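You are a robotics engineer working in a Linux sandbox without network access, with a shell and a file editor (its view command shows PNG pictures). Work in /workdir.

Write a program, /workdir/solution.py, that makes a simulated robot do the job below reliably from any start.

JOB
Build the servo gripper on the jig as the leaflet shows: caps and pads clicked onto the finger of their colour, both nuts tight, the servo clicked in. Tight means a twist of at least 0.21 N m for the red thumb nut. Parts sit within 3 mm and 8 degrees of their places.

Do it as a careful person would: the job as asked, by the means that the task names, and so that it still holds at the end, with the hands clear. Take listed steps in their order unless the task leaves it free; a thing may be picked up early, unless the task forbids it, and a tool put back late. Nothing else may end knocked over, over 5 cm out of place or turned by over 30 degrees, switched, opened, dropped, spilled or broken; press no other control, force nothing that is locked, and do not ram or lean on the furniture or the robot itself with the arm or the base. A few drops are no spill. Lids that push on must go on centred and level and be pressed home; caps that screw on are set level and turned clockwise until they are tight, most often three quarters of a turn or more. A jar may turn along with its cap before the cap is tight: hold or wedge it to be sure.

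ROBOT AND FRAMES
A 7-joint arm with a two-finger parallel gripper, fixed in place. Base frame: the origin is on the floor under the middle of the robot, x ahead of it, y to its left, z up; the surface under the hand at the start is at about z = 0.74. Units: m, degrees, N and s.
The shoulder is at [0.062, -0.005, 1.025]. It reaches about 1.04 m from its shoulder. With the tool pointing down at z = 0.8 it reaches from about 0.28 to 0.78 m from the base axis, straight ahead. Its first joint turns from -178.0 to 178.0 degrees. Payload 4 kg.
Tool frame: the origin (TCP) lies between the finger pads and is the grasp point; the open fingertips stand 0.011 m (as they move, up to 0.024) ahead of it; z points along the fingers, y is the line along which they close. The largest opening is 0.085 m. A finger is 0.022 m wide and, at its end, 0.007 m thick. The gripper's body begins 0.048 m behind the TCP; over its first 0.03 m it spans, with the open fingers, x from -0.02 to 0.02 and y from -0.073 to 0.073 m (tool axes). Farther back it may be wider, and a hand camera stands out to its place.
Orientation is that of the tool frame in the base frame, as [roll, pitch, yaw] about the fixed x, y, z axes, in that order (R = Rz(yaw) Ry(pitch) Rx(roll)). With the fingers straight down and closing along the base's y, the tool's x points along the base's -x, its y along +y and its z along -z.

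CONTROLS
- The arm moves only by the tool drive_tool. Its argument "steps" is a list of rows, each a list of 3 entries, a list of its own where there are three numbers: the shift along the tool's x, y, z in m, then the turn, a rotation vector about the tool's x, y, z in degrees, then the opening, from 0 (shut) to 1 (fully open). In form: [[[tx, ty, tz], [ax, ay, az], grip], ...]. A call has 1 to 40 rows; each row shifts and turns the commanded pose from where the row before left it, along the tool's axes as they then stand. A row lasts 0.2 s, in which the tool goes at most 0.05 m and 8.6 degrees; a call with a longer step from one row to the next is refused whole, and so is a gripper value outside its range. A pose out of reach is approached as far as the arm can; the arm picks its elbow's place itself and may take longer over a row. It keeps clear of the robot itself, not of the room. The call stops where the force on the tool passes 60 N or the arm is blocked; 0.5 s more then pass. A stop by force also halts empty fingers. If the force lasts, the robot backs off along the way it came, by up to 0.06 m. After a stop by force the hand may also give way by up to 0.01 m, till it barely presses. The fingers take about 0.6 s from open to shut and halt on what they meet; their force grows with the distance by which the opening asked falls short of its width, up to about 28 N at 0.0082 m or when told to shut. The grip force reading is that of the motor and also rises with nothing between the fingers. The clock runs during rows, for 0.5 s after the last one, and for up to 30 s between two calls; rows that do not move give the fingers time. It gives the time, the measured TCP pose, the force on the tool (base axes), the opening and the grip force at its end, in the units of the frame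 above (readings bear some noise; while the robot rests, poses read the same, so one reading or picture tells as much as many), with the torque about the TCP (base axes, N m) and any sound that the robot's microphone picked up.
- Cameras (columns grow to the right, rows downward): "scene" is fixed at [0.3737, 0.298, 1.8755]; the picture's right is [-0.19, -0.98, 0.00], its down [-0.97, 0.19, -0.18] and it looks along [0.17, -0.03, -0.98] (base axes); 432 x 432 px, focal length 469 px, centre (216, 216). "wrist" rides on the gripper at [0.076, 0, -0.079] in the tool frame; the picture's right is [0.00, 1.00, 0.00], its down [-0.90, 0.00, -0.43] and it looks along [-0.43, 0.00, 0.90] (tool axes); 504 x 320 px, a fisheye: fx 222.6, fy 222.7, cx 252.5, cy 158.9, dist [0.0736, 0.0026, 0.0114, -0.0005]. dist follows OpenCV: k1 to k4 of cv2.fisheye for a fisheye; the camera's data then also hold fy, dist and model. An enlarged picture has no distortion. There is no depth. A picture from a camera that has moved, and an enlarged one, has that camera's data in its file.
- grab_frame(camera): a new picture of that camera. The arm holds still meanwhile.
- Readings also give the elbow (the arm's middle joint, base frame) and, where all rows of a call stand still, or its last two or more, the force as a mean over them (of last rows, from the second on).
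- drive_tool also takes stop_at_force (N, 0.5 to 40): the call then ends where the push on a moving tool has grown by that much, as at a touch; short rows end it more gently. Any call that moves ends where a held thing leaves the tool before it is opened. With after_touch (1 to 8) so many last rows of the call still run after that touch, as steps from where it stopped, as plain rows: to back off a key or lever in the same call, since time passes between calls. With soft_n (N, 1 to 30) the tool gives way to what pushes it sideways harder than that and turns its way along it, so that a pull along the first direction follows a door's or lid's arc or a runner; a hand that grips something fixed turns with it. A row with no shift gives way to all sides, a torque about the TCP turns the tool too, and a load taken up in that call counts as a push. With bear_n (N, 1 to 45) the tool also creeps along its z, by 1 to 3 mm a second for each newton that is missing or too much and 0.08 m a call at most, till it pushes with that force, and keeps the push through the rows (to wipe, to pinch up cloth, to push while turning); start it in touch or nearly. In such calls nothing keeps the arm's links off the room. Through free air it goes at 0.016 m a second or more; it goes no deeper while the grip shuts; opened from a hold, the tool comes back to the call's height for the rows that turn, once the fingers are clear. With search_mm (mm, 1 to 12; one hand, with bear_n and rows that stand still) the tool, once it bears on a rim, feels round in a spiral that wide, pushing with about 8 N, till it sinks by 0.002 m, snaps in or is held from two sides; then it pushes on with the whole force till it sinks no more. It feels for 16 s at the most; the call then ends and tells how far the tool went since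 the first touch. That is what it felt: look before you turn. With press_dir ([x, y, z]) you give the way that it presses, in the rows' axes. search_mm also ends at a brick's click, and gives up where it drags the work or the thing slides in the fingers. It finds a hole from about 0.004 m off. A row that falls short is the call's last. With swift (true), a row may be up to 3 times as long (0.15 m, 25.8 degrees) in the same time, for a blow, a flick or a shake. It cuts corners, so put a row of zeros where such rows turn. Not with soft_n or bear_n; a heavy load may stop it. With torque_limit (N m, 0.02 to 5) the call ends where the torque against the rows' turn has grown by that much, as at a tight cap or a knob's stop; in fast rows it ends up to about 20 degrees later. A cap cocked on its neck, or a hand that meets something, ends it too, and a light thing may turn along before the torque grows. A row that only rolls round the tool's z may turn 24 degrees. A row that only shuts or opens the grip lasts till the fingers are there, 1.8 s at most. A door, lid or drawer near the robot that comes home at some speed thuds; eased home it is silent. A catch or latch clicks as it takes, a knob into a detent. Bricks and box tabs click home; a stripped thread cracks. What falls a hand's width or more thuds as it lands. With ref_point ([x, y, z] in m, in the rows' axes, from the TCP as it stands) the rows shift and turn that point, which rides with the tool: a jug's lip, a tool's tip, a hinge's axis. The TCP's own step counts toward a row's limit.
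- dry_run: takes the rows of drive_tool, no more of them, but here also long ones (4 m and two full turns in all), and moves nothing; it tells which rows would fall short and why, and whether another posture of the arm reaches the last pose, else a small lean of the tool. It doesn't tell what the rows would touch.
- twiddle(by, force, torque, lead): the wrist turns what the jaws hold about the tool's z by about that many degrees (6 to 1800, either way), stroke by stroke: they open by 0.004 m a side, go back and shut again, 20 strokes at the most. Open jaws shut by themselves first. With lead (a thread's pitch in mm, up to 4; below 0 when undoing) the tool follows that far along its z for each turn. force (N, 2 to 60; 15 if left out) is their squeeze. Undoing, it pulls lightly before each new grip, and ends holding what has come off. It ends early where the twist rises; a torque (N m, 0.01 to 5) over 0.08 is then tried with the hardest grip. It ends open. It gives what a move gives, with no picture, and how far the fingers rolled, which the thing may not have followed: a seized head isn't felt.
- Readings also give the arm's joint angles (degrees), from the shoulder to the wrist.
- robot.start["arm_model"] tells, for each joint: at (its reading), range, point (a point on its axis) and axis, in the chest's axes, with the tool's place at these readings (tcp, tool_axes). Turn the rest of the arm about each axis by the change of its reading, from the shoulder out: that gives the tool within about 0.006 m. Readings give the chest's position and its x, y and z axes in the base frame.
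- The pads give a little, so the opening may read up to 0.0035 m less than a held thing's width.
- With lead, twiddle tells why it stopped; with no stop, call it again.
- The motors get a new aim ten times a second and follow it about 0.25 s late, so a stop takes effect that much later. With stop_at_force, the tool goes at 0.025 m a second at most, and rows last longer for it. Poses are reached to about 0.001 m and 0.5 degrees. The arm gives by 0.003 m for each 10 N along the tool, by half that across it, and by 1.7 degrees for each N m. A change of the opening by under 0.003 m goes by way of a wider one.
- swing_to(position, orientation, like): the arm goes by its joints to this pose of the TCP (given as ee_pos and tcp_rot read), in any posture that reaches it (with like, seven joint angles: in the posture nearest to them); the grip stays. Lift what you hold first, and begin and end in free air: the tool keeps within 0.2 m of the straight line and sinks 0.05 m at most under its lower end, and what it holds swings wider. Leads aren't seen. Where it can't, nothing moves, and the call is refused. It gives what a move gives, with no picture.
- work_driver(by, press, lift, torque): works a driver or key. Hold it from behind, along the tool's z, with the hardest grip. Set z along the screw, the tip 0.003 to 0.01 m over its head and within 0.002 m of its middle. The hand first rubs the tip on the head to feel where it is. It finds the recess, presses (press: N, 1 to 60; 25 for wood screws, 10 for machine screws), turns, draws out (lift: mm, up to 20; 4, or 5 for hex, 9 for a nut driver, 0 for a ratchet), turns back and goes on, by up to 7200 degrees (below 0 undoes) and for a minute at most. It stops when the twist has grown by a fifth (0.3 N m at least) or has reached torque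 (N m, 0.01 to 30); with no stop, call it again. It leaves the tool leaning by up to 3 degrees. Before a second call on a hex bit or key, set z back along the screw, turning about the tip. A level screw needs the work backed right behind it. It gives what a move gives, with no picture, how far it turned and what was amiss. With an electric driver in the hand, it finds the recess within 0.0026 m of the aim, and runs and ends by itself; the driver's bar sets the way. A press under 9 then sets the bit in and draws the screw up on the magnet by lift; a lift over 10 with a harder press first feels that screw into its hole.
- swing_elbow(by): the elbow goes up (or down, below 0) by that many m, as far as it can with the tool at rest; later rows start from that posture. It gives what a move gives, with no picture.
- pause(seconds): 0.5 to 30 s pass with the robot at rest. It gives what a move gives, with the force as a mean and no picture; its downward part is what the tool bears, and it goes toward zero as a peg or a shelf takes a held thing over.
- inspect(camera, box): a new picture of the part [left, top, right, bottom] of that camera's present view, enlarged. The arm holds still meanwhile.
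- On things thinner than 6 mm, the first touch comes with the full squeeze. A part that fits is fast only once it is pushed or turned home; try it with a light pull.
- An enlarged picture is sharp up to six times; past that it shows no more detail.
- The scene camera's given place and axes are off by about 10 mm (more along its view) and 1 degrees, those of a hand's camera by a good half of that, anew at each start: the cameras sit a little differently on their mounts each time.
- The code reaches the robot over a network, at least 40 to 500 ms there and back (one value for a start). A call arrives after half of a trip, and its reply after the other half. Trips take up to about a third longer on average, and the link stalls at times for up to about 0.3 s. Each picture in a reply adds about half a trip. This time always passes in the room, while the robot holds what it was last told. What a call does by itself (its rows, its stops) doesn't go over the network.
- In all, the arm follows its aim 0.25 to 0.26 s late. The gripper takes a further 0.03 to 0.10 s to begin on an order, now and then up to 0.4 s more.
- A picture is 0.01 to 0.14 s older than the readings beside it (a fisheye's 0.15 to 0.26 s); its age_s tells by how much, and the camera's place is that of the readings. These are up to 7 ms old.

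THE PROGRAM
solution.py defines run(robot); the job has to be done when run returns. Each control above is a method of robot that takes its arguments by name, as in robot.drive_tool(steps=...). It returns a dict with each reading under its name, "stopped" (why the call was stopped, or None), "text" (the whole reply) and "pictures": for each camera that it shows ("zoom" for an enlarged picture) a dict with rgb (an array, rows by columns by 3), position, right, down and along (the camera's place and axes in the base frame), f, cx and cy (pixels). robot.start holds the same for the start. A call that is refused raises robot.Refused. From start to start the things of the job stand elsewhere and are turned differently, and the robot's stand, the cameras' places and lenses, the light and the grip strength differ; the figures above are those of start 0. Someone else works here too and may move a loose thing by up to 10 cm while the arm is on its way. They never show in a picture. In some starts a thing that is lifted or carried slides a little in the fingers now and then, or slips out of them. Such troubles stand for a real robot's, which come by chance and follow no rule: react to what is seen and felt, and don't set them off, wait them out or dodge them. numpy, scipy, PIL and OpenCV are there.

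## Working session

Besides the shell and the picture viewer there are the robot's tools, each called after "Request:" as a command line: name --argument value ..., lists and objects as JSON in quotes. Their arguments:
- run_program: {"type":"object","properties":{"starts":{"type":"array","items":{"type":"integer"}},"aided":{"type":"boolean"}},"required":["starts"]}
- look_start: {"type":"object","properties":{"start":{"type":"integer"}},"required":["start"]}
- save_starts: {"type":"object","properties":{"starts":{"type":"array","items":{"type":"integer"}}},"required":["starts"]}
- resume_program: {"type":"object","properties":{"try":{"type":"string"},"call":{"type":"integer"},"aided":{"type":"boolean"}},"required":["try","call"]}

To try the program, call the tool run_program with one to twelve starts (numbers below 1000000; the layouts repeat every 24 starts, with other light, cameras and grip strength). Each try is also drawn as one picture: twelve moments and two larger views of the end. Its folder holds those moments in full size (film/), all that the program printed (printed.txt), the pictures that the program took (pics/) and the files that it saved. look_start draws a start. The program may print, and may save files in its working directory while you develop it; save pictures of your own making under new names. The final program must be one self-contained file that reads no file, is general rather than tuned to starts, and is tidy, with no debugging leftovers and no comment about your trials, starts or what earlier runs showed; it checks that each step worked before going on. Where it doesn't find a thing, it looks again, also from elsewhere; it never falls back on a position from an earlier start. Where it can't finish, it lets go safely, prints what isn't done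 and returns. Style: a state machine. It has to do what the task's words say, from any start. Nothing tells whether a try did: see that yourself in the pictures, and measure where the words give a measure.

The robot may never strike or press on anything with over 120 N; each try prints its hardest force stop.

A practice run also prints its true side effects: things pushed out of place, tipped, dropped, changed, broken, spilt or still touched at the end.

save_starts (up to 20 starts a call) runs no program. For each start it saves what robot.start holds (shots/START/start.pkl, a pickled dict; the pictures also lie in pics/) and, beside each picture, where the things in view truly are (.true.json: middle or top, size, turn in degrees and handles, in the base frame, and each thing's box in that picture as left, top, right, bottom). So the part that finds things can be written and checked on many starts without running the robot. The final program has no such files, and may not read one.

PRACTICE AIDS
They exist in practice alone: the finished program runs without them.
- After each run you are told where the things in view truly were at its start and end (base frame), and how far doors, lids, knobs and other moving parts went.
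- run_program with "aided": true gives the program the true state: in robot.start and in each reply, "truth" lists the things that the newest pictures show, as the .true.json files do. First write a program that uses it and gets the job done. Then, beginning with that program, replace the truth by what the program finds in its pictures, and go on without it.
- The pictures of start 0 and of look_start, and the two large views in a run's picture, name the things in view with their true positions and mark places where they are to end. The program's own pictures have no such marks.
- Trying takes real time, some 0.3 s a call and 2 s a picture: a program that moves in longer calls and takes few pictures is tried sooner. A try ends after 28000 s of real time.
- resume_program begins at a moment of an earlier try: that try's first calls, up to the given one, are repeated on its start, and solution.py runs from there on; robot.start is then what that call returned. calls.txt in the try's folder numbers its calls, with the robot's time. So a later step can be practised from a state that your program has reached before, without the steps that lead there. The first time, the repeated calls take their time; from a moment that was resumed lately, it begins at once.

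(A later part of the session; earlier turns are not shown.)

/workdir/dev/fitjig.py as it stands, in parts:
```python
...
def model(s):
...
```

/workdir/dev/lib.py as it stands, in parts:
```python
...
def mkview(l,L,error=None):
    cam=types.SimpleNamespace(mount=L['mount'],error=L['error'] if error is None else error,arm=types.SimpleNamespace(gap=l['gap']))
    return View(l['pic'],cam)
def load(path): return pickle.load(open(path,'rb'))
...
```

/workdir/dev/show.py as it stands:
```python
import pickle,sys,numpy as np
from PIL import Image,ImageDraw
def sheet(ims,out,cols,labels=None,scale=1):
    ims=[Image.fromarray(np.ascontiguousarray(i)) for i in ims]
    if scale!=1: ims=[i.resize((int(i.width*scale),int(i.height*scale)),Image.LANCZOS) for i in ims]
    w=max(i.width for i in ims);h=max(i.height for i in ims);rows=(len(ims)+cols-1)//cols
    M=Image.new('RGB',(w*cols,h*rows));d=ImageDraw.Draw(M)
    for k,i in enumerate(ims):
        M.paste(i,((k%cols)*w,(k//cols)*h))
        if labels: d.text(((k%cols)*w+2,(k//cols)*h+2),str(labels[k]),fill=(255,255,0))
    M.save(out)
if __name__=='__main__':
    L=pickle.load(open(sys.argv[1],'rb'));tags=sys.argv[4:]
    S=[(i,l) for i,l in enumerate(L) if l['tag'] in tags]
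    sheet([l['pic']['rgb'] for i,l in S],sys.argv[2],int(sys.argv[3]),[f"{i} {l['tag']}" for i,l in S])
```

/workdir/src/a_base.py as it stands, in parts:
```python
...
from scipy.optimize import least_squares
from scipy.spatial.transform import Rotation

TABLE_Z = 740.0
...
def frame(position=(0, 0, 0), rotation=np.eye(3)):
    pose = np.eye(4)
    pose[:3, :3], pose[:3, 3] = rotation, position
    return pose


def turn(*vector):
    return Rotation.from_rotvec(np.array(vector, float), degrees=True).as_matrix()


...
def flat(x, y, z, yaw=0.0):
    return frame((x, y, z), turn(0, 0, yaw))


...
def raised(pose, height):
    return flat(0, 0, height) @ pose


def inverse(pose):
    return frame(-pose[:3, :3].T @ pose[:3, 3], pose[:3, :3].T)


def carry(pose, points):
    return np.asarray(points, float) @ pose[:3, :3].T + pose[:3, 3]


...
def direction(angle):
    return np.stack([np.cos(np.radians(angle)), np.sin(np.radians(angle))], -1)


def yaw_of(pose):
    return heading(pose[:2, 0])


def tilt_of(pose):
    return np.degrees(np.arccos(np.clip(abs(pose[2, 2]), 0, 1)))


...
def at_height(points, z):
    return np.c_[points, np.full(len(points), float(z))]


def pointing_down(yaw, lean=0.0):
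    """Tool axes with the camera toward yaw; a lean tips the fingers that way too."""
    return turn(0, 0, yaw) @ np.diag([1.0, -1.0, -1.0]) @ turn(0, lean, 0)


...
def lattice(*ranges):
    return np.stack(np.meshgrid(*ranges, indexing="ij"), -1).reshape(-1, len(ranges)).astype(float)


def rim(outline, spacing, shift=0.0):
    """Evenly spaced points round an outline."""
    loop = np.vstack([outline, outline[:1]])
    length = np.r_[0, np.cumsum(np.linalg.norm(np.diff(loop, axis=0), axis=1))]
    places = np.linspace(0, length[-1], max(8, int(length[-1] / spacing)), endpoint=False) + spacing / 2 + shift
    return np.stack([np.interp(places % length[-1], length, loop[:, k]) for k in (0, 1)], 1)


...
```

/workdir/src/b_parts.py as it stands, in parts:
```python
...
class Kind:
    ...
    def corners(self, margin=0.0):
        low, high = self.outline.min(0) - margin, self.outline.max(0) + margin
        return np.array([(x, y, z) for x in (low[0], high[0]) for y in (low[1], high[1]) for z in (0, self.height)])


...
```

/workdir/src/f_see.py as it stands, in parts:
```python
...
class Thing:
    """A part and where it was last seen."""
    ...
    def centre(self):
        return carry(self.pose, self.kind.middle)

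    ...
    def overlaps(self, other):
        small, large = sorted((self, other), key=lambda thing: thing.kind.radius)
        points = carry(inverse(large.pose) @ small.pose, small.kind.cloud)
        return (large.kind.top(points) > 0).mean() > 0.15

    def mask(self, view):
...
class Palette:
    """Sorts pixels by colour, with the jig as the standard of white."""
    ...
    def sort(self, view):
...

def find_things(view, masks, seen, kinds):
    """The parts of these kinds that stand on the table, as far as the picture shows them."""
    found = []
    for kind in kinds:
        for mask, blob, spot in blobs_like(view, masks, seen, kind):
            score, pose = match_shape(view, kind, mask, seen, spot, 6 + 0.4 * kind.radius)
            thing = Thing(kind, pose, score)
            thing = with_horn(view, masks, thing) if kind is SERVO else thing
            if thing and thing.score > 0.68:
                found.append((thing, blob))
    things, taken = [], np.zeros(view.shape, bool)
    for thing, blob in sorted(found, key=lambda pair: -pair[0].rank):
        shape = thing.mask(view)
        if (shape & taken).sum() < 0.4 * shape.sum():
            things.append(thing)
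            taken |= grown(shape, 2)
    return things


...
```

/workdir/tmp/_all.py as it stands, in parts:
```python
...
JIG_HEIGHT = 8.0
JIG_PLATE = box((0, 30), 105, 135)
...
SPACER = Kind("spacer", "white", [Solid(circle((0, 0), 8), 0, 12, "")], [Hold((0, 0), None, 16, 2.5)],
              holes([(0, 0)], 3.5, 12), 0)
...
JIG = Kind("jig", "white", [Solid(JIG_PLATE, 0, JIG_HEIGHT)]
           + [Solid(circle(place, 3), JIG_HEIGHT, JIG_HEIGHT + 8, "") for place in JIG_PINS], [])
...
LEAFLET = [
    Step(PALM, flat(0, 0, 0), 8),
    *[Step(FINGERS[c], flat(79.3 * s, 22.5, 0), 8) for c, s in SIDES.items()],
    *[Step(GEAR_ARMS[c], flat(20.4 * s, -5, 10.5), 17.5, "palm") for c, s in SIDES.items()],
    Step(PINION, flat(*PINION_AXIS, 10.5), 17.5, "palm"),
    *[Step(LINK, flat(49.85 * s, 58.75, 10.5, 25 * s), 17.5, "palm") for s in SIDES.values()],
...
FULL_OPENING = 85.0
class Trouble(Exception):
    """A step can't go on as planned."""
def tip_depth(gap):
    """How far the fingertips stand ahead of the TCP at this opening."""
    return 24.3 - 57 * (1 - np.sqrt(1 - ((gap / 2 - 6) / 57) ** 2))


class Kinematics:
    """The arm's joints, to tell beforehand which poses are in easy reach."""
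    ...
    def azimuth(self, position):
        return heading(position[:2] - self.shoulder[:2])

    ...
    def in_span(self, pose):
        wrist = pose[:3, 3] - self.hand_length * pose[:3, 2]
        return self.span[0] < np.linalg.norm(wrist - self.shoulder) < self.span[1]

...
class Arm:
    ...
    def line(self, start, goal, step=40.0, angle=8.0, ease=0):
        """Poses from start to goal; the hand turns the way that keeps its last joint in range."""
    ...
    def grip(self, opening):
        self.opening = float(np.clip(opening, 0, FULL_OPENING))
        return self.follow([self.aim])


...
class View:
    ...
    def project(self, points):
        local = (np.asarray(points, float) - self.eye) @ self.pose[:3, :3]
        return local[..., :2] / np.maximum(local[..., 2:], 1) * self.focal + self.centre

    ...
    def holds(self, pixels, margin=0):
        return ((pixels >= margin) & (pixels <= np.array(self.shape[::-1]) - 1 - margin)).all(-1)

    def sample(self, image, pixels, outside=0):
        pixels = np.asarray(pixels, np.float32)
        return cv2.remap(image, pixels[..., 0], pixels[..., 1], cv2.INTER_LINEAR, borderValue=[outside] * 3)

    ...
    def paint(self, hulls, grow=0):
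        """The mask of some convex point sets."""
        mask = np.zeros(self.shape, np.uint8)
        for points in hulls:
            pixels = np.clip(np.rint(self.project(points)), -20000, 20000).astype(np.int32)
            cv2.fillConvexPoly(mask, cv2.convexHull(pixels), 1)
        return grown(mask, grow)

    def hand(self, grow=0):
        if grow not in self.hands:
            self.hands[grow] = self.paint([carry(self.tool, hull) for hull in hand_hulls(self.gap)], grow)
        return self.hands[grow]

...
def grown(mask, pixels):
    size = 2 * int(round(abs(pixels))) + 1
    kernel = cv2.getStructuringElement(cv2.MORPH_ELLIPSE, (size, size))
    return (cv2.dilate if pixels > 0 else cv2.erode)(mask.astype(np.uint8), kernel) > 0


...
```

View /workdir/tmp/a.png

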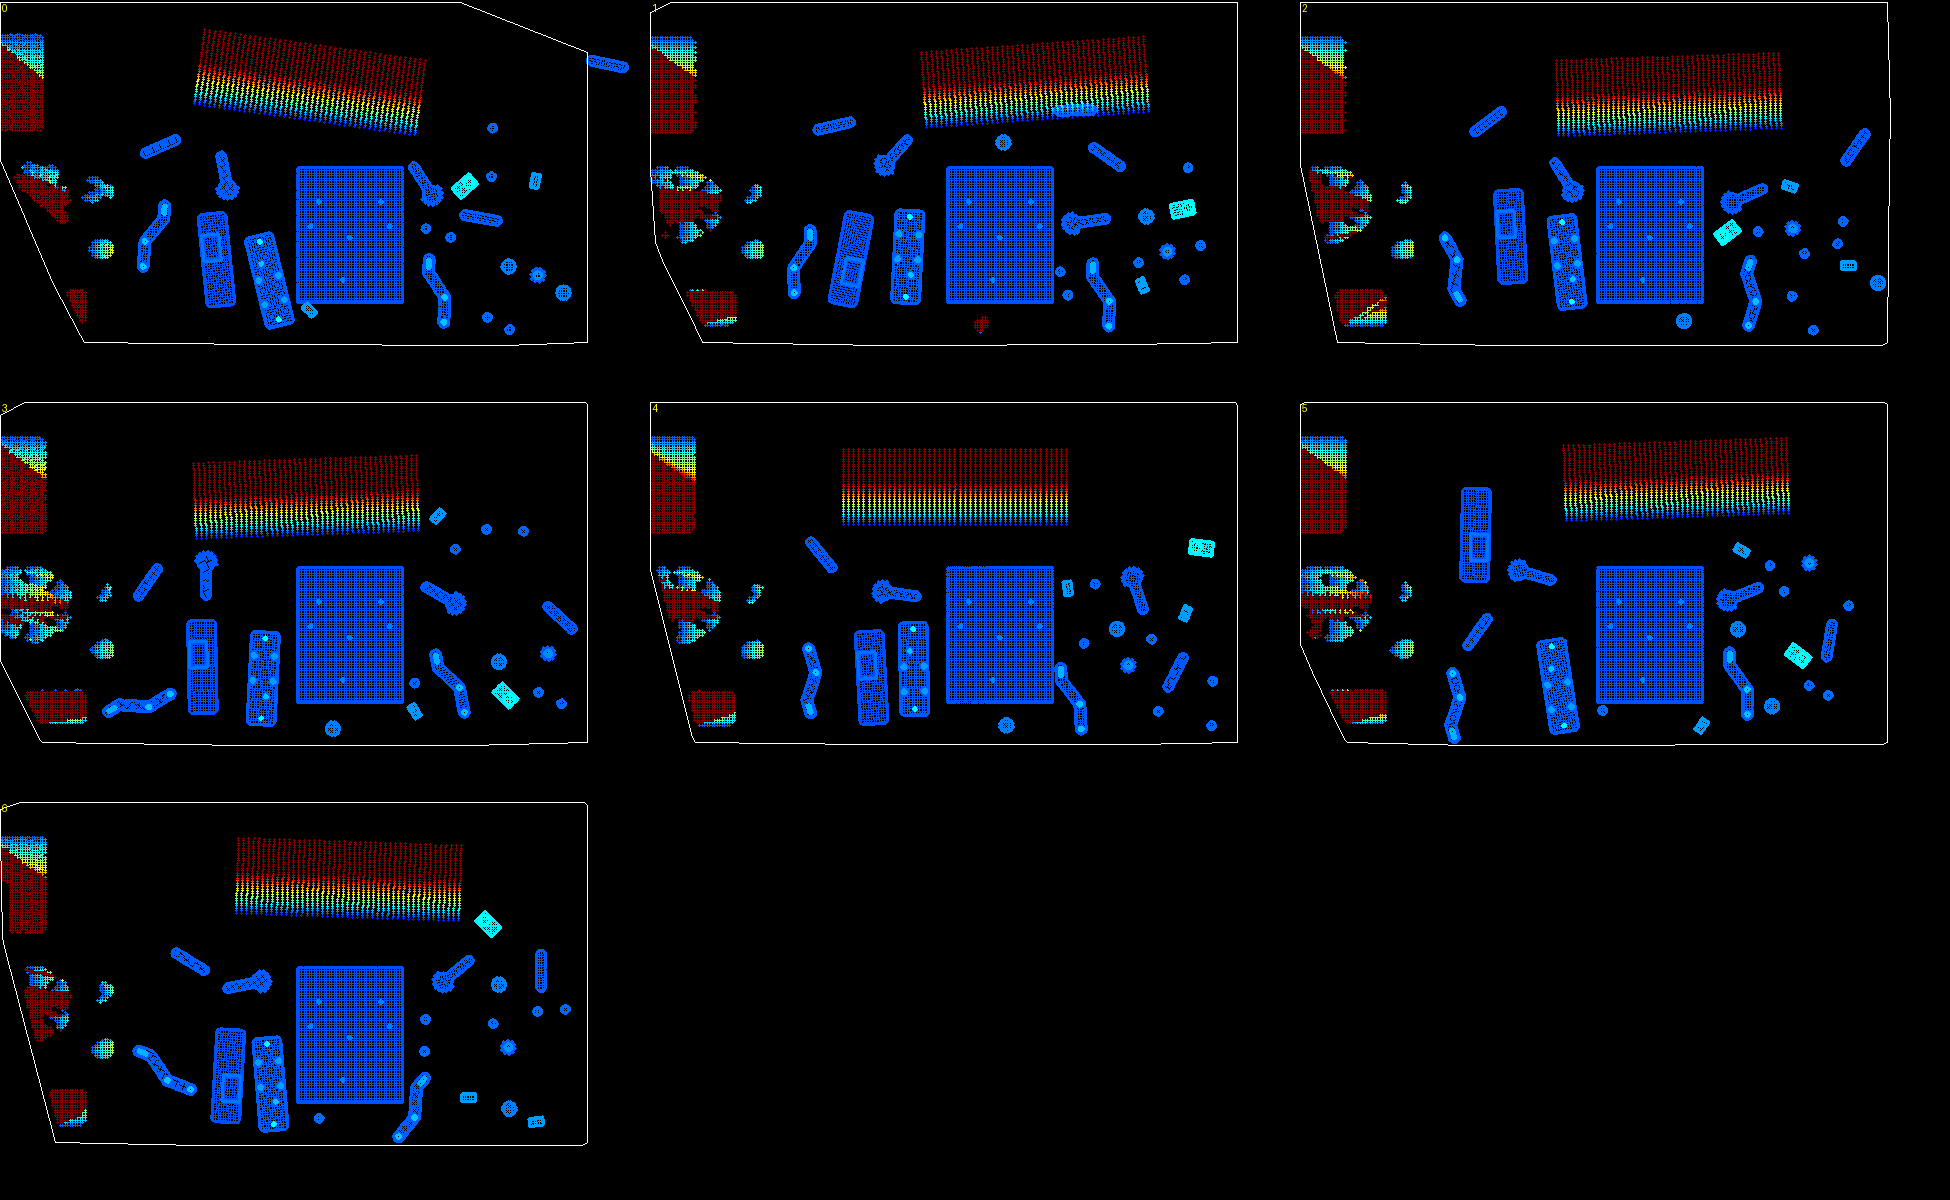

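```bash
cd /workdir && cat > src/g_bench.py <<'E'


# ---------------------------------------------------------------- what stands on the table

LEAFLET_WIDTH, LEAFLET_LENGTH, LEAFLET_SLOPE = 425.0, 300.0, 60.0
MAP_CELL = 5.0
LOW_CLUTTER, TALL_CLUTTER = 25.0, 130.0


class Bench:
    """The jig with what is built on it, the loose parts, the leaflet and whatever else is in the way."""

    def __init__(self, jig, palette, views):
        self.jig, self.palette = jig, palette
        self.plate = Thing(JIG, raised(jig, -JIG_HEIGHT))
        self.loose, self.built = [], []
        across, away = np.meshgrid(np.arange(-700, 600, MAP_CELL), np.arange(-300, 500, MAP_CELL))
        self.places = carry(self.plate.pose, np.dstack([across, away, 0 * away]))
        sights = [(view, palette.sort(view)) for view in views]
        table = np.any([self.charted(view, grown(grown(masks["table"], -4), 4)) for view, masks in sights], 0)
        pale = np.any([self.charted(view, masks["white"] & ~view.hand(6) & ~grown(self.plate.mask(view), 3))
                       for view, masks in sights], 0)
        self.board = self.find_leaflet(np.where(table, -1.0, 1.0 * pale))
        _, labels, stats, _ = cv2.connectedComponentsWithStats(table.astype(np.uint8))
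        hull = cv2.convexHull(cv2.findNonZero(np.uint8(labels == 1 + np.argmax(stats[1:, cv2.CC_STAT_AREA]))))[:, 0]
        self.edge = self.places[hull[:, 1], hull[:, 0], :2].astype(np.float32)
        self.clutter = grown(cv2.fillConvexPoly(np.zeros(table.shape, np.uint8), hull, 1), -3)
        self.clutter &= np.any([self.charted(view, ~view.hand(6)) for view in views], 0)
        for view in views:
            self.take_in(view)

    def charted(self, view, mask):
        return view.sample(mask.astype(np.float32), view.project(self.places)) > 0.5

    def find_leaflet(self, paleness):
        """Points on the leaflet's face, from the straight foot that it has on the table behind the jig."""
        cells = lattice(*[np.arange(-55, 56)] * 2)[:, ::-1] * MAP_CELL
        behind = carry(inverse(self.jig), self.places)[..., 1] > JIG_PLATE[:, 1].max()
        best = (0, None)
        for yaw in range(-40, 41, 2):
            x, y = (cells @ turn(0, 0, yaw)[:2, :2]).T
            beside = np.abs(x) - LEAFLET_WIDTH / 2
            weights = (np.abs(y) < 15) * (beside < 25) * np.where((y > 0) & (beside < 0), 1.0, -1.0)
            score = cv2.filter2D(paleness, -1, weights.reshape(111, 111), borderType=cv2.BORDER_CONSTANT) * behind
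            if score.max() > best[0]:
                best = (score.max(), flat(*self.places.reshape(-1, 3)[score.argmax()], yaw_of(self.jig) + yaw))
        if best[1] is None:
            raise Trouble("the leaflet isn't found")
        x, up = lattice(np.linspace(-1, 1, 89) * (LEAFLET_WIDTH / 2 + 6), np.linspace(0, LEAFLET_LENGTH, 41)).T
        return carry(best[1], np.c_[x, up[:, None] * direction(LEAFLET_SLOPE)] - (0, 3, 0))

    def take_in(self, view):
        """Brings the list of loose parts up to date with a picture, and returns the parts that it shows."""
        masks = self.palette.sort(view)
        known = grown(self.plate.mask(view), 2) | view.paint([self.board], 2)
        seen = ~view.hand(6) & ~(known & (masks["white"] | masks["black"]))
        for thing in self.built:
            seen &= ~thing.mask(view)
        for thing in list(self.loose):
            shape = thing.mask(view)
            whole = view.holds(view.project(carry(thing.pose, thing.kind.cloud))).mean() > 0.7
            if whole and (shape & seen & masks["table"]).sum() > (0.9 if thing.kind is SPACER else 0.6) * shape.sum():
                self.loose.remove(thing)
        found = [thing for thing in find_things(view, masks, seen)
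                 if self.on_table(thing.centre[None], -5) and self.enter(thing)]
        for thing in self.loose:
            known |= thing.mask(view)
        bare = grown(grown(masks["table"], -3), 3) | grown(known, 8)
        self.clutter &= ~self.charted(view, bare & ~view.hand(6))
        return found

    def enter(self, thing):
        """Lists a part unless a likelier one has its place."""
        rivals = [other for other in self.loose if thing.overlaps(other)]
        if any(other.rank > thing.rank + (0.15 if other.kind is thing.kind else 0) for other in rivals):
            return False
        self.loose = [other for other in self.loose if other not in rivals] + [thing]
        return True

    def obstacles(self, but=None, clutter=LOW_CLUTTER):
        """Points on the top of all that stands on the table. clutter: the height taken for unknown things."""
        things = [thing for thing in [self.plate] + self.built + self.loose if thing is not but]
        unknown = self.places[grown(grown(self.clutter, -1), 1)] + (0, 0, clutter)
        return np.vstack([self.board, unknown] + [carry(thing.pose, thing.kind.cloud) for thing in things])

    def on_table(self, points, margin):
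        return all(cv2.pointPolygonTest(self.edge, (float(x), float(y)), True) > margin for x, y in points[:, :2])
E
sed -i 's/def find_things(view, masks, seen, kinds):/def find_things(view, masks, seen):/; s/"""The parts of these kinds that stand on the table, as far as the picture shows them."""/"""The parts that stand on the table, as far as the picture shows them."""/; s/    for kind in kinds:/    for kind in KINDS:/' src/f_see.py
cat > src/h_plan.py <<'E'


# ---------------------------------------------------------------- planning grasps and ways

HOVER = 75.0


def near(points, pose, reach):
    return points[np.linalg.norm(points[:, :2] - pose[:2, 3], axis=1) < reach]


def room(pose, width, points, inner=None):
    """How much room the hand has sideways at this pose and on its way in: by the fingertips, and elsewhere."""
    x, y, z = carry(inverse(pose), points).T
    y, half, tip = np.abs(y), width / 2, tip_depth(width)
    inner = half if inner is None else inner
    boxes = [(-11, 11, inner, half + 7.5, tip + 0.5), (-11, 11, inner, half + 15, tip - 16),
             (-11, 11, inner, half + 24, tip - 24), (-20, 20, 0, half + 38, tip - 35),
             (-38, 38, 0, 74, -42), (30, 110, 0, 40, -52), (-80, 80, 0, 80, -130)]
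    gaps = []
    for back, front, within, without, low in boxes:
        level = (z < low) & (z > -330)
        aside = np.maximum([back - x[level], within - y[level]], [x[level] - front, y[level] - without])
        gaps.append(np.linalg.norm(np.maximum(aside, 0), axis=0).min(initial=50))
    return gaps[0], min(gaps[1:])


@dataclass
class Grasp:
    """A tool pose for gripping a part, with the opening to come in with. builds: it can be fitted so."""
    hold: Hold
    pose: np.ndarray
    opening: float
    cost: float
    builds: bool

    @property
    def hover(self):
        return self.pose @ flat(0, 0, -HOVER)


class Planner:
    """Chooses grasps, places to put a part down and ways through the air."""

    def __init__(self, model, bench):
        self.model, self.bench = model, bench

    def strain(self, pose, lift=HOVER):
        """A cost for how awkward a pose is for the arm; infinite out of reach."""
        if not (self.model.in_span(pose) and self.model.in_span(pose @ flat(0, 0, -lift))):
            return np.inf
        twist = abs(self.model.twist(pose))
        inward = max(0, twist - 100) * max(0, 420 - self.model.radius(pose[:3, 3])) / 1500
        return twist / 60 + max(0, twist - 150) / 10 + inward

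    @staticmethod
    def tool_at(pose, hold, across, lean=0.0):
        """The tool's pose for a hold on a part at this pose."""
        rotation = pointing_down(yaw_of(pose) + across - 90, lean)
        tip = carry(pose, (*hold.point, hold.height + 11 * np.sin(np.radians(lean))))
        return frame(tip - rotation[:, 2] * tip_depth(hold.width - 2), rotation)

    @staticmethod
    def directions(kind, hold):
        if hold.across is None:
            return np.arange(0, 360, 15.0)
        return hold.across + np.array([0, 180])

    def crowding(self, pose, width, low, tall, inner=None):
        """The play that the open fingers can have on each side, and a cost for how tight the place is."""
        tips, body = room(pose, width, low, inner)
        play = min(5.0, tips / 2)
        if play < 1.2 or body < 1:
            return play, np.inf
        doubt = 8 if room(pose, width, tall)[1] < 5 else 0
        return play, 1.5 * (5 - play) + max(0, 15 - body) / 2 + doubt

    def surroundings(self, pose, but=None):
        return [near(self.bench.obstacles(but, height), pose, 330) for height in (LOW_CLUTTER, TALL_CLUTTER)]

    def seat(self, kind, hold, grip, target, around=None):
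        """How to set a part, held at grip in the tool, on its target: cost, the part's pose and the fingers' play."""
        around = around or self.surroundings(target)
        options = []
        for yaw in np.arange(0, 360, 15.0 if kind.period == 0 else kind.period):
            place = target @ flat(0, 0, 0, yaw)
            tool = place @ inverse(grip)
            cost = self.strain(tool)
            play, tight = self.crowding(tool, hold.width, *around) if cost < np.inf else (0, 0)
            options.append((cost + tight, place, play))
        return min(options, key=lambda option: option[0])

    def grasp(self, thing, target, tried=()):
        """The best grasp for fitting the part; failing that, one to fetch it to a better place."""
        kind, around, there = thing.kind, self.surroundings(thing.pose, thing), self.surroundings(target)
        options = []
        for hold in kind.holds:
            for across in self.directions(kind, hold) if hold.builds else ():
                pose = self.tool_at(thing.pose, hold, across)
                option = self.rate(hold, pose, hold.width, around, tried, True)
                if option.cost < np.inf and hold.across is not None:
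                    option.cost += self.seat(kind, hold, inverse(pose) @ thing.pose, target, there)[0]
                options.append(option)
        if min(option.cost for option in options) > 18:
            options += [option for hold in kind.holds for option in self.fetches(thing, hold, around, tried)]
        best = min(options, key=lambda option: option.cost)
        return best if best.cost < np.inf else None

    def rate(self, hold, pose, width, around, tried, builds):
        cost, play = hold.cost + self.strain(pose), 0
        if cost < np.inf:
            play, tight = self.crowding(pose, width, *around, inner=hold.width / 2)
            cost += tight + 6 * sum(np.abs(pose - other)[:3].dot((10, 10, 10, 1)).sum() < 8 for other in tried)
        return Grasp(hold, pose, width + 2 * play, cost, builds)

    def fetches(self, thing, hold, around, tried):
        """Grasps that lean to reach farther. A bar may be taken askew: it turns as the fingers shut."""
        skews = (0, -15, 15, -30, 30, -45, 45, -60, 60) if hold.across is not None and hold.builds else (0,)
        for skew in skews:
            width = hold.width / np.cos(np.radians(skew)) + 22 * abs(np.tan(np.radians(skew)))
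            for across in self.directions(thing.kind, hold) + skew if width < FULL_OPENING - 6 else ():
                poses = (self.tool_at(thing.pose, hold, across, lean) for lean in (0, 12, 22, 32, 42, 52))
                pose = next((pose for pose in poses if self.strain(pose) < np.inf), None)
                if pose is not None:
                    option = self.rate(hold, pose, width, around, tried, False)
                    option.cost += 18 + tilt_of(pose) / 5 + abs(skew) / 4
                    yield option

    def parking(self, kind, hold, grip, pose):
        """A free and handy place on the table for a part that is held at grip and was level at pose."""
        bench, options = self.bench, []
        obstacles = cKDTree(bench.obstacles()[:, :2])
        middle = carry(pose, kind.middle)
        spots = carry(bench.plate.pose, at_height(lattice(np.arange(-450, 451, 15), np.arange(-180, 260, 15)), 0))
        radii = np.linalg.norm(spots[:, :2] - self.model.shoulder[:2], axis=1)
        spots = spots[(radii > 380) & (radii < 660) & (obstacles.query(spots[:, :2])[0] > 20)]
        outline = at_height(rim(kind.outline, 8), 0) - kind.middle
        for spot in spots:
            for spin in (0, -40, 40, -80, 80):
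                yaw = yaw_of(pose) + self.model.azimuth(spot) - self.model.azimuth(middle) + spin
                place = flat(*spot, yaw)
                space = obstacles.query(carry(place, outline)[:, :2])[0].min()
                if space > 12:
                    way = np.linalg.norm(spot - middle) + np.linalg.norm(spot - bench.jig[:3, 3])
                    options.append((max(0, 35 - space) / 2 + way / 60 + abs(spin) / 40, place @ flat(*-kind.middle)))
        best = (np.inf, None)
        for cost, place in sorted(options, key=lambda option: option[0])[:300]:
            tool = place @ inverse(grip)
            cost += self.strain(tool)
            if cost < best[0] and bench.on_table(carry(place, kind.corners()), 15):
                cost += self.crowding(tool, hold.width + 10, *self.surroundings(tool), inner=0)[1]
                best = min(best, (cost, place), key=lambda option: option[0])
        if best[1] is None:
            raise Trouble(f"there is no free place for the {kind.name}")
        return best[1]

    def way(self, arm, goal, load=None):
        """Poses that lead to the goal round the arm's base, as low as is clear. load: a part and its grip."""
        obstacles = self.bench.obstacles(clutter=TALL_CLUTTER)
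        obstacles = obstacles[obstacles[:, 2] > TABLE_Z + 12]
        start, best = arm.aim, (np.inf, None)
        for lift, pull in sorted(lattice((0, 20, 45, 80, 130, 190), (0, 90, 180)).tolist(), key=lambda c: c[0] + c[1]):
            height = max(start[2, 3], goal[2, 3]) + lift
            first, last = raised(start, height - start[2, 3]), raised(goal, height - goal[2, 3])
            level = self.bowed(first, arm.line(first, last, 30, ease=2), pull)
            cost = (lift + pull) / 100 + 100 * any(not self.model.in_span(pose) for pose in level)
            for pose in level if cost < best[0] else ():
                points = near(obstacles, pose, 330)
                space = min(room(pose @ flat(0, 0, 8), arm.opening, points, 0))
                if load:
                    local = carry(inverse(pose @ load[1]), points)
                    low, high = load[0].corners()[[0, -1], :2]
                    aside = np.linalg.norm(np.maximum(np.maximum(low - local[:, :2], local[:, :2] - high), 0), axis=1)
                    space = min(space, aside[local[:, 2] > -8].min(initial=50))
                cost += max(0, 12 - space)
            if cost < best[0]:
                best = (cost, (first, level, last))
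            if cost < (lift + pull) / 100 + 0.01:
                break
        first, level, last = best[1]
        return [first] if False else (first, level, last)

    def bowed(self, start, poses, pull):
        """Bends a straight way so that it keeps its distance from the arm's base, less pull in the middle."""
        axis = self.model.shoulder[:2]
        ends = [pose[:2, 3] - axis for pose in (start, poses[-1])]
        length = np.linalg.norm(ends[1] - ends[0])
        if length < 60:
            return poses
        bent = []
        for pose in poses:
            share = np.linalg.norm(pose[:2, 3] - start[:2, 3]) / length
            radius = self.model.radius(pose[:3, 3]) - min(pull, length / 3) * np.sin(np.pi * share)
            least = min(330, (1 - share) * np.linalg.norm(ends[0]) + share * np.linalg.norm(ends[1]))
            place = axis + max(radius, least) * direction(self.model.azimuth(pose[:3, 3]))
            bent.append(frame((*place, pose[2, 3]), pose[:3, :3]))
        return bent
E
python3 - <<'E'
s=open('/workdir/src/h_plan.py').read()
s=s.replace('''        first, level, last = best[1]
        return [first] if False else (first, level, last)
''','''        return best[1]
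''').replace('''                best = (cost, (first, level, last))''','''                best = (cost, [first] + level)''')
open('/workdir/src/h_plan.py','w').write(s)
s=open('/workdir/src/a_base.py').read()
s=s.replace("from scipy.spatial.transform","from scipy.spatial import cKDTree\nfrom scipy.spatial.transform")
open('/workdir/src/a_base.py','w').write(s)
E
cat > tmp/c8.py <<'E'
exec(open('/workdir/dev/lib.py').read())
import collections,os
for s in map(int,sys.argv[1:]):
    L=load(f'runs/{"008" if s else "007"}_start{s}/log.pkl');jig=L['jig'];t0=time.time()
    cal=[l for l in L['log'] if l['tag']=='cal'];B=Bench(jig,Palette(mkview(cal[2],L),jig),[mkview(l,L) for l in L['log'] if l['tag']=='survey'])
    need=collections.Counter(st.kind.name for st in LEAFLET);got=collections.Counter(t.kind.name for t in B.loose)
    print(s,'missing',dict(need-got),'extra',dict(got-need),round(time.time()-t0,1))
    M=Kinematics(L['start']);P=Planner(M,B);fr={'jig':jig};out=[]
    for st in LEAFLET:
        W=fr[st.on]@st.place;fr[st.kind.name]=W;t0=time.time()
        c=[t for t in B.loose if t.kind is st.kind]
        if not c: continue
        t=c[0];g=P.grasp(t,W)
        if g is None: out.append(f'{st.kind.name}: NONE');continue
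        o=f'{st.kind.name} c{g.cost:.0f} p{(g.opening-g.hold.width)/2:.1f} t{M.twist(g.pose):.0f}'
        B.loose.remove(t);grip=inverse(g.pose)@t.pose
        if not g.builds:
            pk=P.parking(st.kind,g.hold,grip,t.pose);o+=f' FETCH r{M.radius(t.centre):.0f} lean{tilt_of(g.pose):.0f} -> {carry(inverse(jig),pk[:3,3])[:2].round()}'
        else:
            cs,pl,play=P.seat(st.kind,g.hold,grip,W);o+=f'>t{M.twist(pl@inverse(grip)):.0f} p{play:.1f} c{cs:.0f}'
        B.built.append(Thing(st.kind,W));out.append(o+(f' {time.time()-t0:.1f}s' if time.time()-t0>1 else ''))
    print('   ',' | '.join(out))
E
python3 tmp/c8.py 0 1 2 3 4 5 6
```

```text
0 missing {} extra {} 19.5
    palm c4 p5.0 t158>t-18 p5.0 c0 | green finger c28 p8.3 t-37 FETCH r788 lean22 -> [-171.  -49.] | orange finger c3 p5.0 t35>t26 p3.6 c3 | green gear arm c23 p5.0 t-21 FETCH r793 lean22 -> [-172.    7.] 1.0s | orange gear arm c2 p5.0 t31>t-78 p5.0 c1 | pinion c0 p5.0 t-7>t6 p2.0 c5 | link c40 p19.7 t33 FETCH r915 lean52 -> [-165.   30.] | link c3 p5.0 t89>t-76 p5.0 c1 | green pad c4 p5.0 t6>t-18 p2.5 c4 | orange pad c33 p21.8 t-32 FETCH r476 lean0 -> [ -60. -150.] | green cap c0 p5.0 t7>t6 p2.1 c4 | green cap c21 p5.0 t-7 FETCH r778 lean12 -> [150. 120.] 1.1s | orange cap c0 p5.0 t0>t-9 p2.1 c5 | orange cap c0 p5.0 t-2>t-8 p2.1 c5 | spacer c1 p5.0 t-50>t-1 p2.5 c9 | spacer c0 p5.0 t3>t-6 p2.5 c9 | cover c3 p5.0 t145>t-18 p5.0 c0 | thumb nut c0 p5.0 t2>t-1 p5.0 c0 | thumb nut c0 p5.0 t0>t9 p5.0 c0 | servo c3 p5.0 t136>t-18 p5.0 c0
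1 missing {'orange pad': 1} extra {} 21.4
    palm c1 p5.0 t-30>t-7 p5.0 c0 | green finger c8 p5.0 t-47>t-15 p3.5 c2 | orange finger c4 p5.0 t22>t2 p3.5 c2 | green gear arm c21 p5.0 t-64 FETCH r738 lean12 -> [-194.  100.] 1.2s | orange gear arm c2 p5.0 t-70>t-67 p5.0 c1 | pinion c0 p5.0 t-1>t-10 p2.0 c5 | link c36 p12.7 t46 FETCH r839 lean42 -> [-195.  105.] 1.1s | link c2 p5.0 t68>t-66 p5.0 c1 | green pad c5 p5.0 t50>t-10 p2.5 c4 | green cap c0 p5.0 t-5>t-1 p2.0 c4 | green cap c0 p5.0 t-5>t1 p2.0 c5 | orange cap c20 p5.0 t-4 FETCH r727 lean12 -> [240. 105.] 1.0s | orange cap c0 p5.0 t4>t2 p2.1 c4 | spacer c0 p5.0 t5>t-6 p2.5 c9 | spacer c6 p2.2 t-83>t6 p2.5 c9 | cover c1 p5.0 t-48>t-7 p5.0 c0 | thumb nut c0 p5.0 t-8>t9 p5.0 c0 | thumb nut c3 p5.0 t146>t6 p5.0 c0 | servo c2 p5.0 t129>t-7 p5.0 c0
2 missing {} extra {} 26.2
    palm c0 p5.0 t4>t16 p5.0 c0 | green finger c5 p5.0 t145>t-29 p3.6 c3 | orange finger c4 p5.0 t26>t22 p3.5 c3 | green gear arm c2 p5.0 t29>t75 p5.0 c1 | orange gear arm c1 p5.0 t-37>t-44 p5.0 c1 | pinion c0 p5.0 t-7>t-0 p2.0 c4 | link c26 p5.0 t-68 FETCH r771 lean32 -> [-180.  150.] 1.1s | link c24 p5.0 t3 FETCH r887 lean32 -> [180. -45.] 1.1s | green pad c5 p5.0 t-41>t8 p2.5 c4 | orange pad c24 p5.0 t15 FETCH r747 lean12 -> [180. -30.] | green cap c0 p5.0 t2>t6 p2.1 c5 | green cap c0 p5.0 t-6>t6 p2.1 c4 | orange cap c20 p5.0 t-1 FETCH r759 lean12 -> [255.   0.] | orange cap c0 p5.0 t-2>t-9 p2.1 c5 | spacer c20 p5.0 t0 FETCH r719 lean12 -> [270.  15.] | spacer c0 p5.0 t-26>t3 p2.5 c9 | cover c4 p5.0 t-12>t-164 p5.0 c4 | thumb nut c0 p5.0 t0>t-1 p5.0 c0 | thumb nut c20 p5.0 t-6 FETCH r731 lean12 -> [315. -45.] 1.1s | servo c1 p5.0 t-23>t17 p5.0 c0
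3 missing {} extra {'green cap': 1} 23.6
    palm c1 p5.0 t-29>t-7 p5.0 c0 | green finger c5 p5.0 t75>t-13 p3.5 c2 | orange finger c4 p5.0 t30>t1 p3.5 c2 | green gear arm c21 p5.0 t-27 FETCH r777 lean12 -> [-165.   99.] 1.6s | orange gear arm c2 p5.0 t70>t-67 p5.0 c1 | pinion c0 p5.0 t2>t-9 p2.0 c5 | link c36 p19.7 t-24 FETCH r824 lean22 -> [-180.   60.] 1.2s | link c2 p5.0 t77>t-66 p5.0 c1 | green pad c5 p5.0 t39>t-9 p2.5 c4 | orange pad c30 p5.0 t58 FETCH r818 lean42 -> [165. 105.] 1.1s | green cap: NONE | green cap: NONE | orange cap c0 p5.0 t-5>t2 p2.1 c4 | orange cap c1 p4.4 t8>t1 p2.1 c4 | spacer c22 p5.0 t5 FETCH r830 lean22 -> [165. 105.] | spacer c20 p5.0 t-4 FETCH r759 lean12 -> [165. 105.] 1.3s | cover c3 p5.0 t146>t-7 p5.0 c0 | thumb nut c0 p5.0 t1>t-6 p5.0 c0 | thumb nut c0 p5.0 t-6>t7 p5.0 c0 | servo c1 p5.0 t74>t-6 p5.0 c0
4 missing {} extra {} 24.8
    palm c4 p5.0 t166>t4 p5.0 c0 | green finger c5 p5.0 t127>t-38 p3.6 c3 | orange finger c4 p5.0 t28>t11 p3.5 c2 | green gear arm c3 p5.0 t-112>t64 p5.0 c1 | orange gear arm c21 p5.0 t44 FETCH r730 lean12 -> [176. -51.] 1.4s | pinion c0 p5.0 t-0>t2 p2.0 c5 | link c23 p5.0 t16 FETCH r801 lean22 -> [-165.   90.] 1.1s | link c1 p5.0 t11>t-57 p5.0 c1 | green pad c21 p5.0 t11 FETCH r739 lean12 -> [180.  75.] | orange pad c4 p5.0 t22>t7 p2.5 c4 | green cap c0 p5.0 t5>t-4 p2.1 c4 | green cap c0 p5.0 t1>t-4 p2.1 c4 | orange cap c0 p5.0 t-5>t-3 p2.0 c5 | orange cap c0 p5.0 t-1>t-4 p2.0 c5 | spacer c20 p5.0 t4 FETCH r712 lean12 -> [165.  75.] | spacer c0 p5.0 t5>t4 p2.5 c9 | cover c4 p5.0 t159>t4 p5.0 c0 | thumb nut c0 p5.0 t7>t-12 p5.0 c0 | thumb nut c0 p5.0 t-5>t-11 p5.0 c0 | servo c29 p5.0 t23 FETCH r867 lean32 -> [165.  75.] 1.5s
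5 missing {} extra {'link': 1} 20.1
    palm c4 p5.0 t159>t-7 p5.0 c0 | green finger c5 p5.0 t112>t-48 p3.6 c3 | orange finger c4 p5.0 t19>t2 p3.5 c2 | green gear arm c3 p5.0 t49>t-127 p5.0 c2 | orange gear arm c2 p5.0 t-56>t-66 p5.0 c1 | pinion c21 p5.0 t6 FETCH r714 lean12 -> [195. 105.] | link: NONE | link: NONE | green pad c5 p5.0 t70>t-10 p2.5 c4 | orange pad c4 p5.0 t-27>t-1 p2.5 c4 | green cap c0 p5.0 t6>t-0 p2.0 c4 | green cap c0 p5.0 t4>t1 p2.0 c5 | orange cap c4 p2.4 t-23>t2 p2.1 c4 | orange cap c0 p5.0 t-0>t2 p2.1 c4 | spacer c0 p5.0 t16>t-6 p2.5 c9 | spacer c0 p5.0 t-0>t7 p2.5 c9 | cover c25 p5.0 t-31 FETCH r830 lean32 -> [-180.  120.] 1.1s | thumb nut c0 p5.0 t-4>t9 p5.0 c0 | thumb nut c0 p5.0 t-3>t-8 p5.0 c0 | servo c1 p5.0 t78>t-6 p5.0 c0
6 missing {} extra {} 24.5
    palm c0 p5.0 t-5>t10 p5.0 c0 | green finger c3 p5.0 t1>t-33 p3.6 c3 | orange finger c4 p5.0 t-8>t17 p3.5 c3 | green gear arm c3 p5.0 t91>t70 p5.0 c1 | orange gear arm c21 p5.0 t-25 FETCH r708 lean12 -> [216.  53.] | pinion c0 p5.0 t-6>t-6 p2.0 c5 | link c2 p5.0 t40>t69 p5.0 c1 | link c23 p5.0 t37 FETCH r804 lean22 -> [210.  90.] | green pad c5 p5.0 t-51>t4 p2.5 c4 | orange pad c4 p5.0 t-30>t12 p2.5 c4 | green cap c0 p5.0 t4>t1 p2.1 c4 | green cap c0 p5.0 t4>t1 p2.1 c4 | orange cap c20 p5.0 t-6 FETCH r735 lean12 -> [225.  45.] 1.1s | orange cap c0 p5.0 t-4>t2 p2.0 c5 | spacer c20 p5.0 t-3 FETCH r774 lean12 -> [240.  45.] | spacer c0 p5.0 t8>t-3 p2.5 c9 | cover c1 p5.0 t-23>t10 p5.0 c0 | thumb nut c0 p5.0 t2>t9 p5.0 c0 | thumb nut c20 p5.0 t2 FETCH r734 lean12 -> [210.  90.] | servo c29 p5.0 t-19 FETCH r829 lean22 -> [180. 105.] 1.0s
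```

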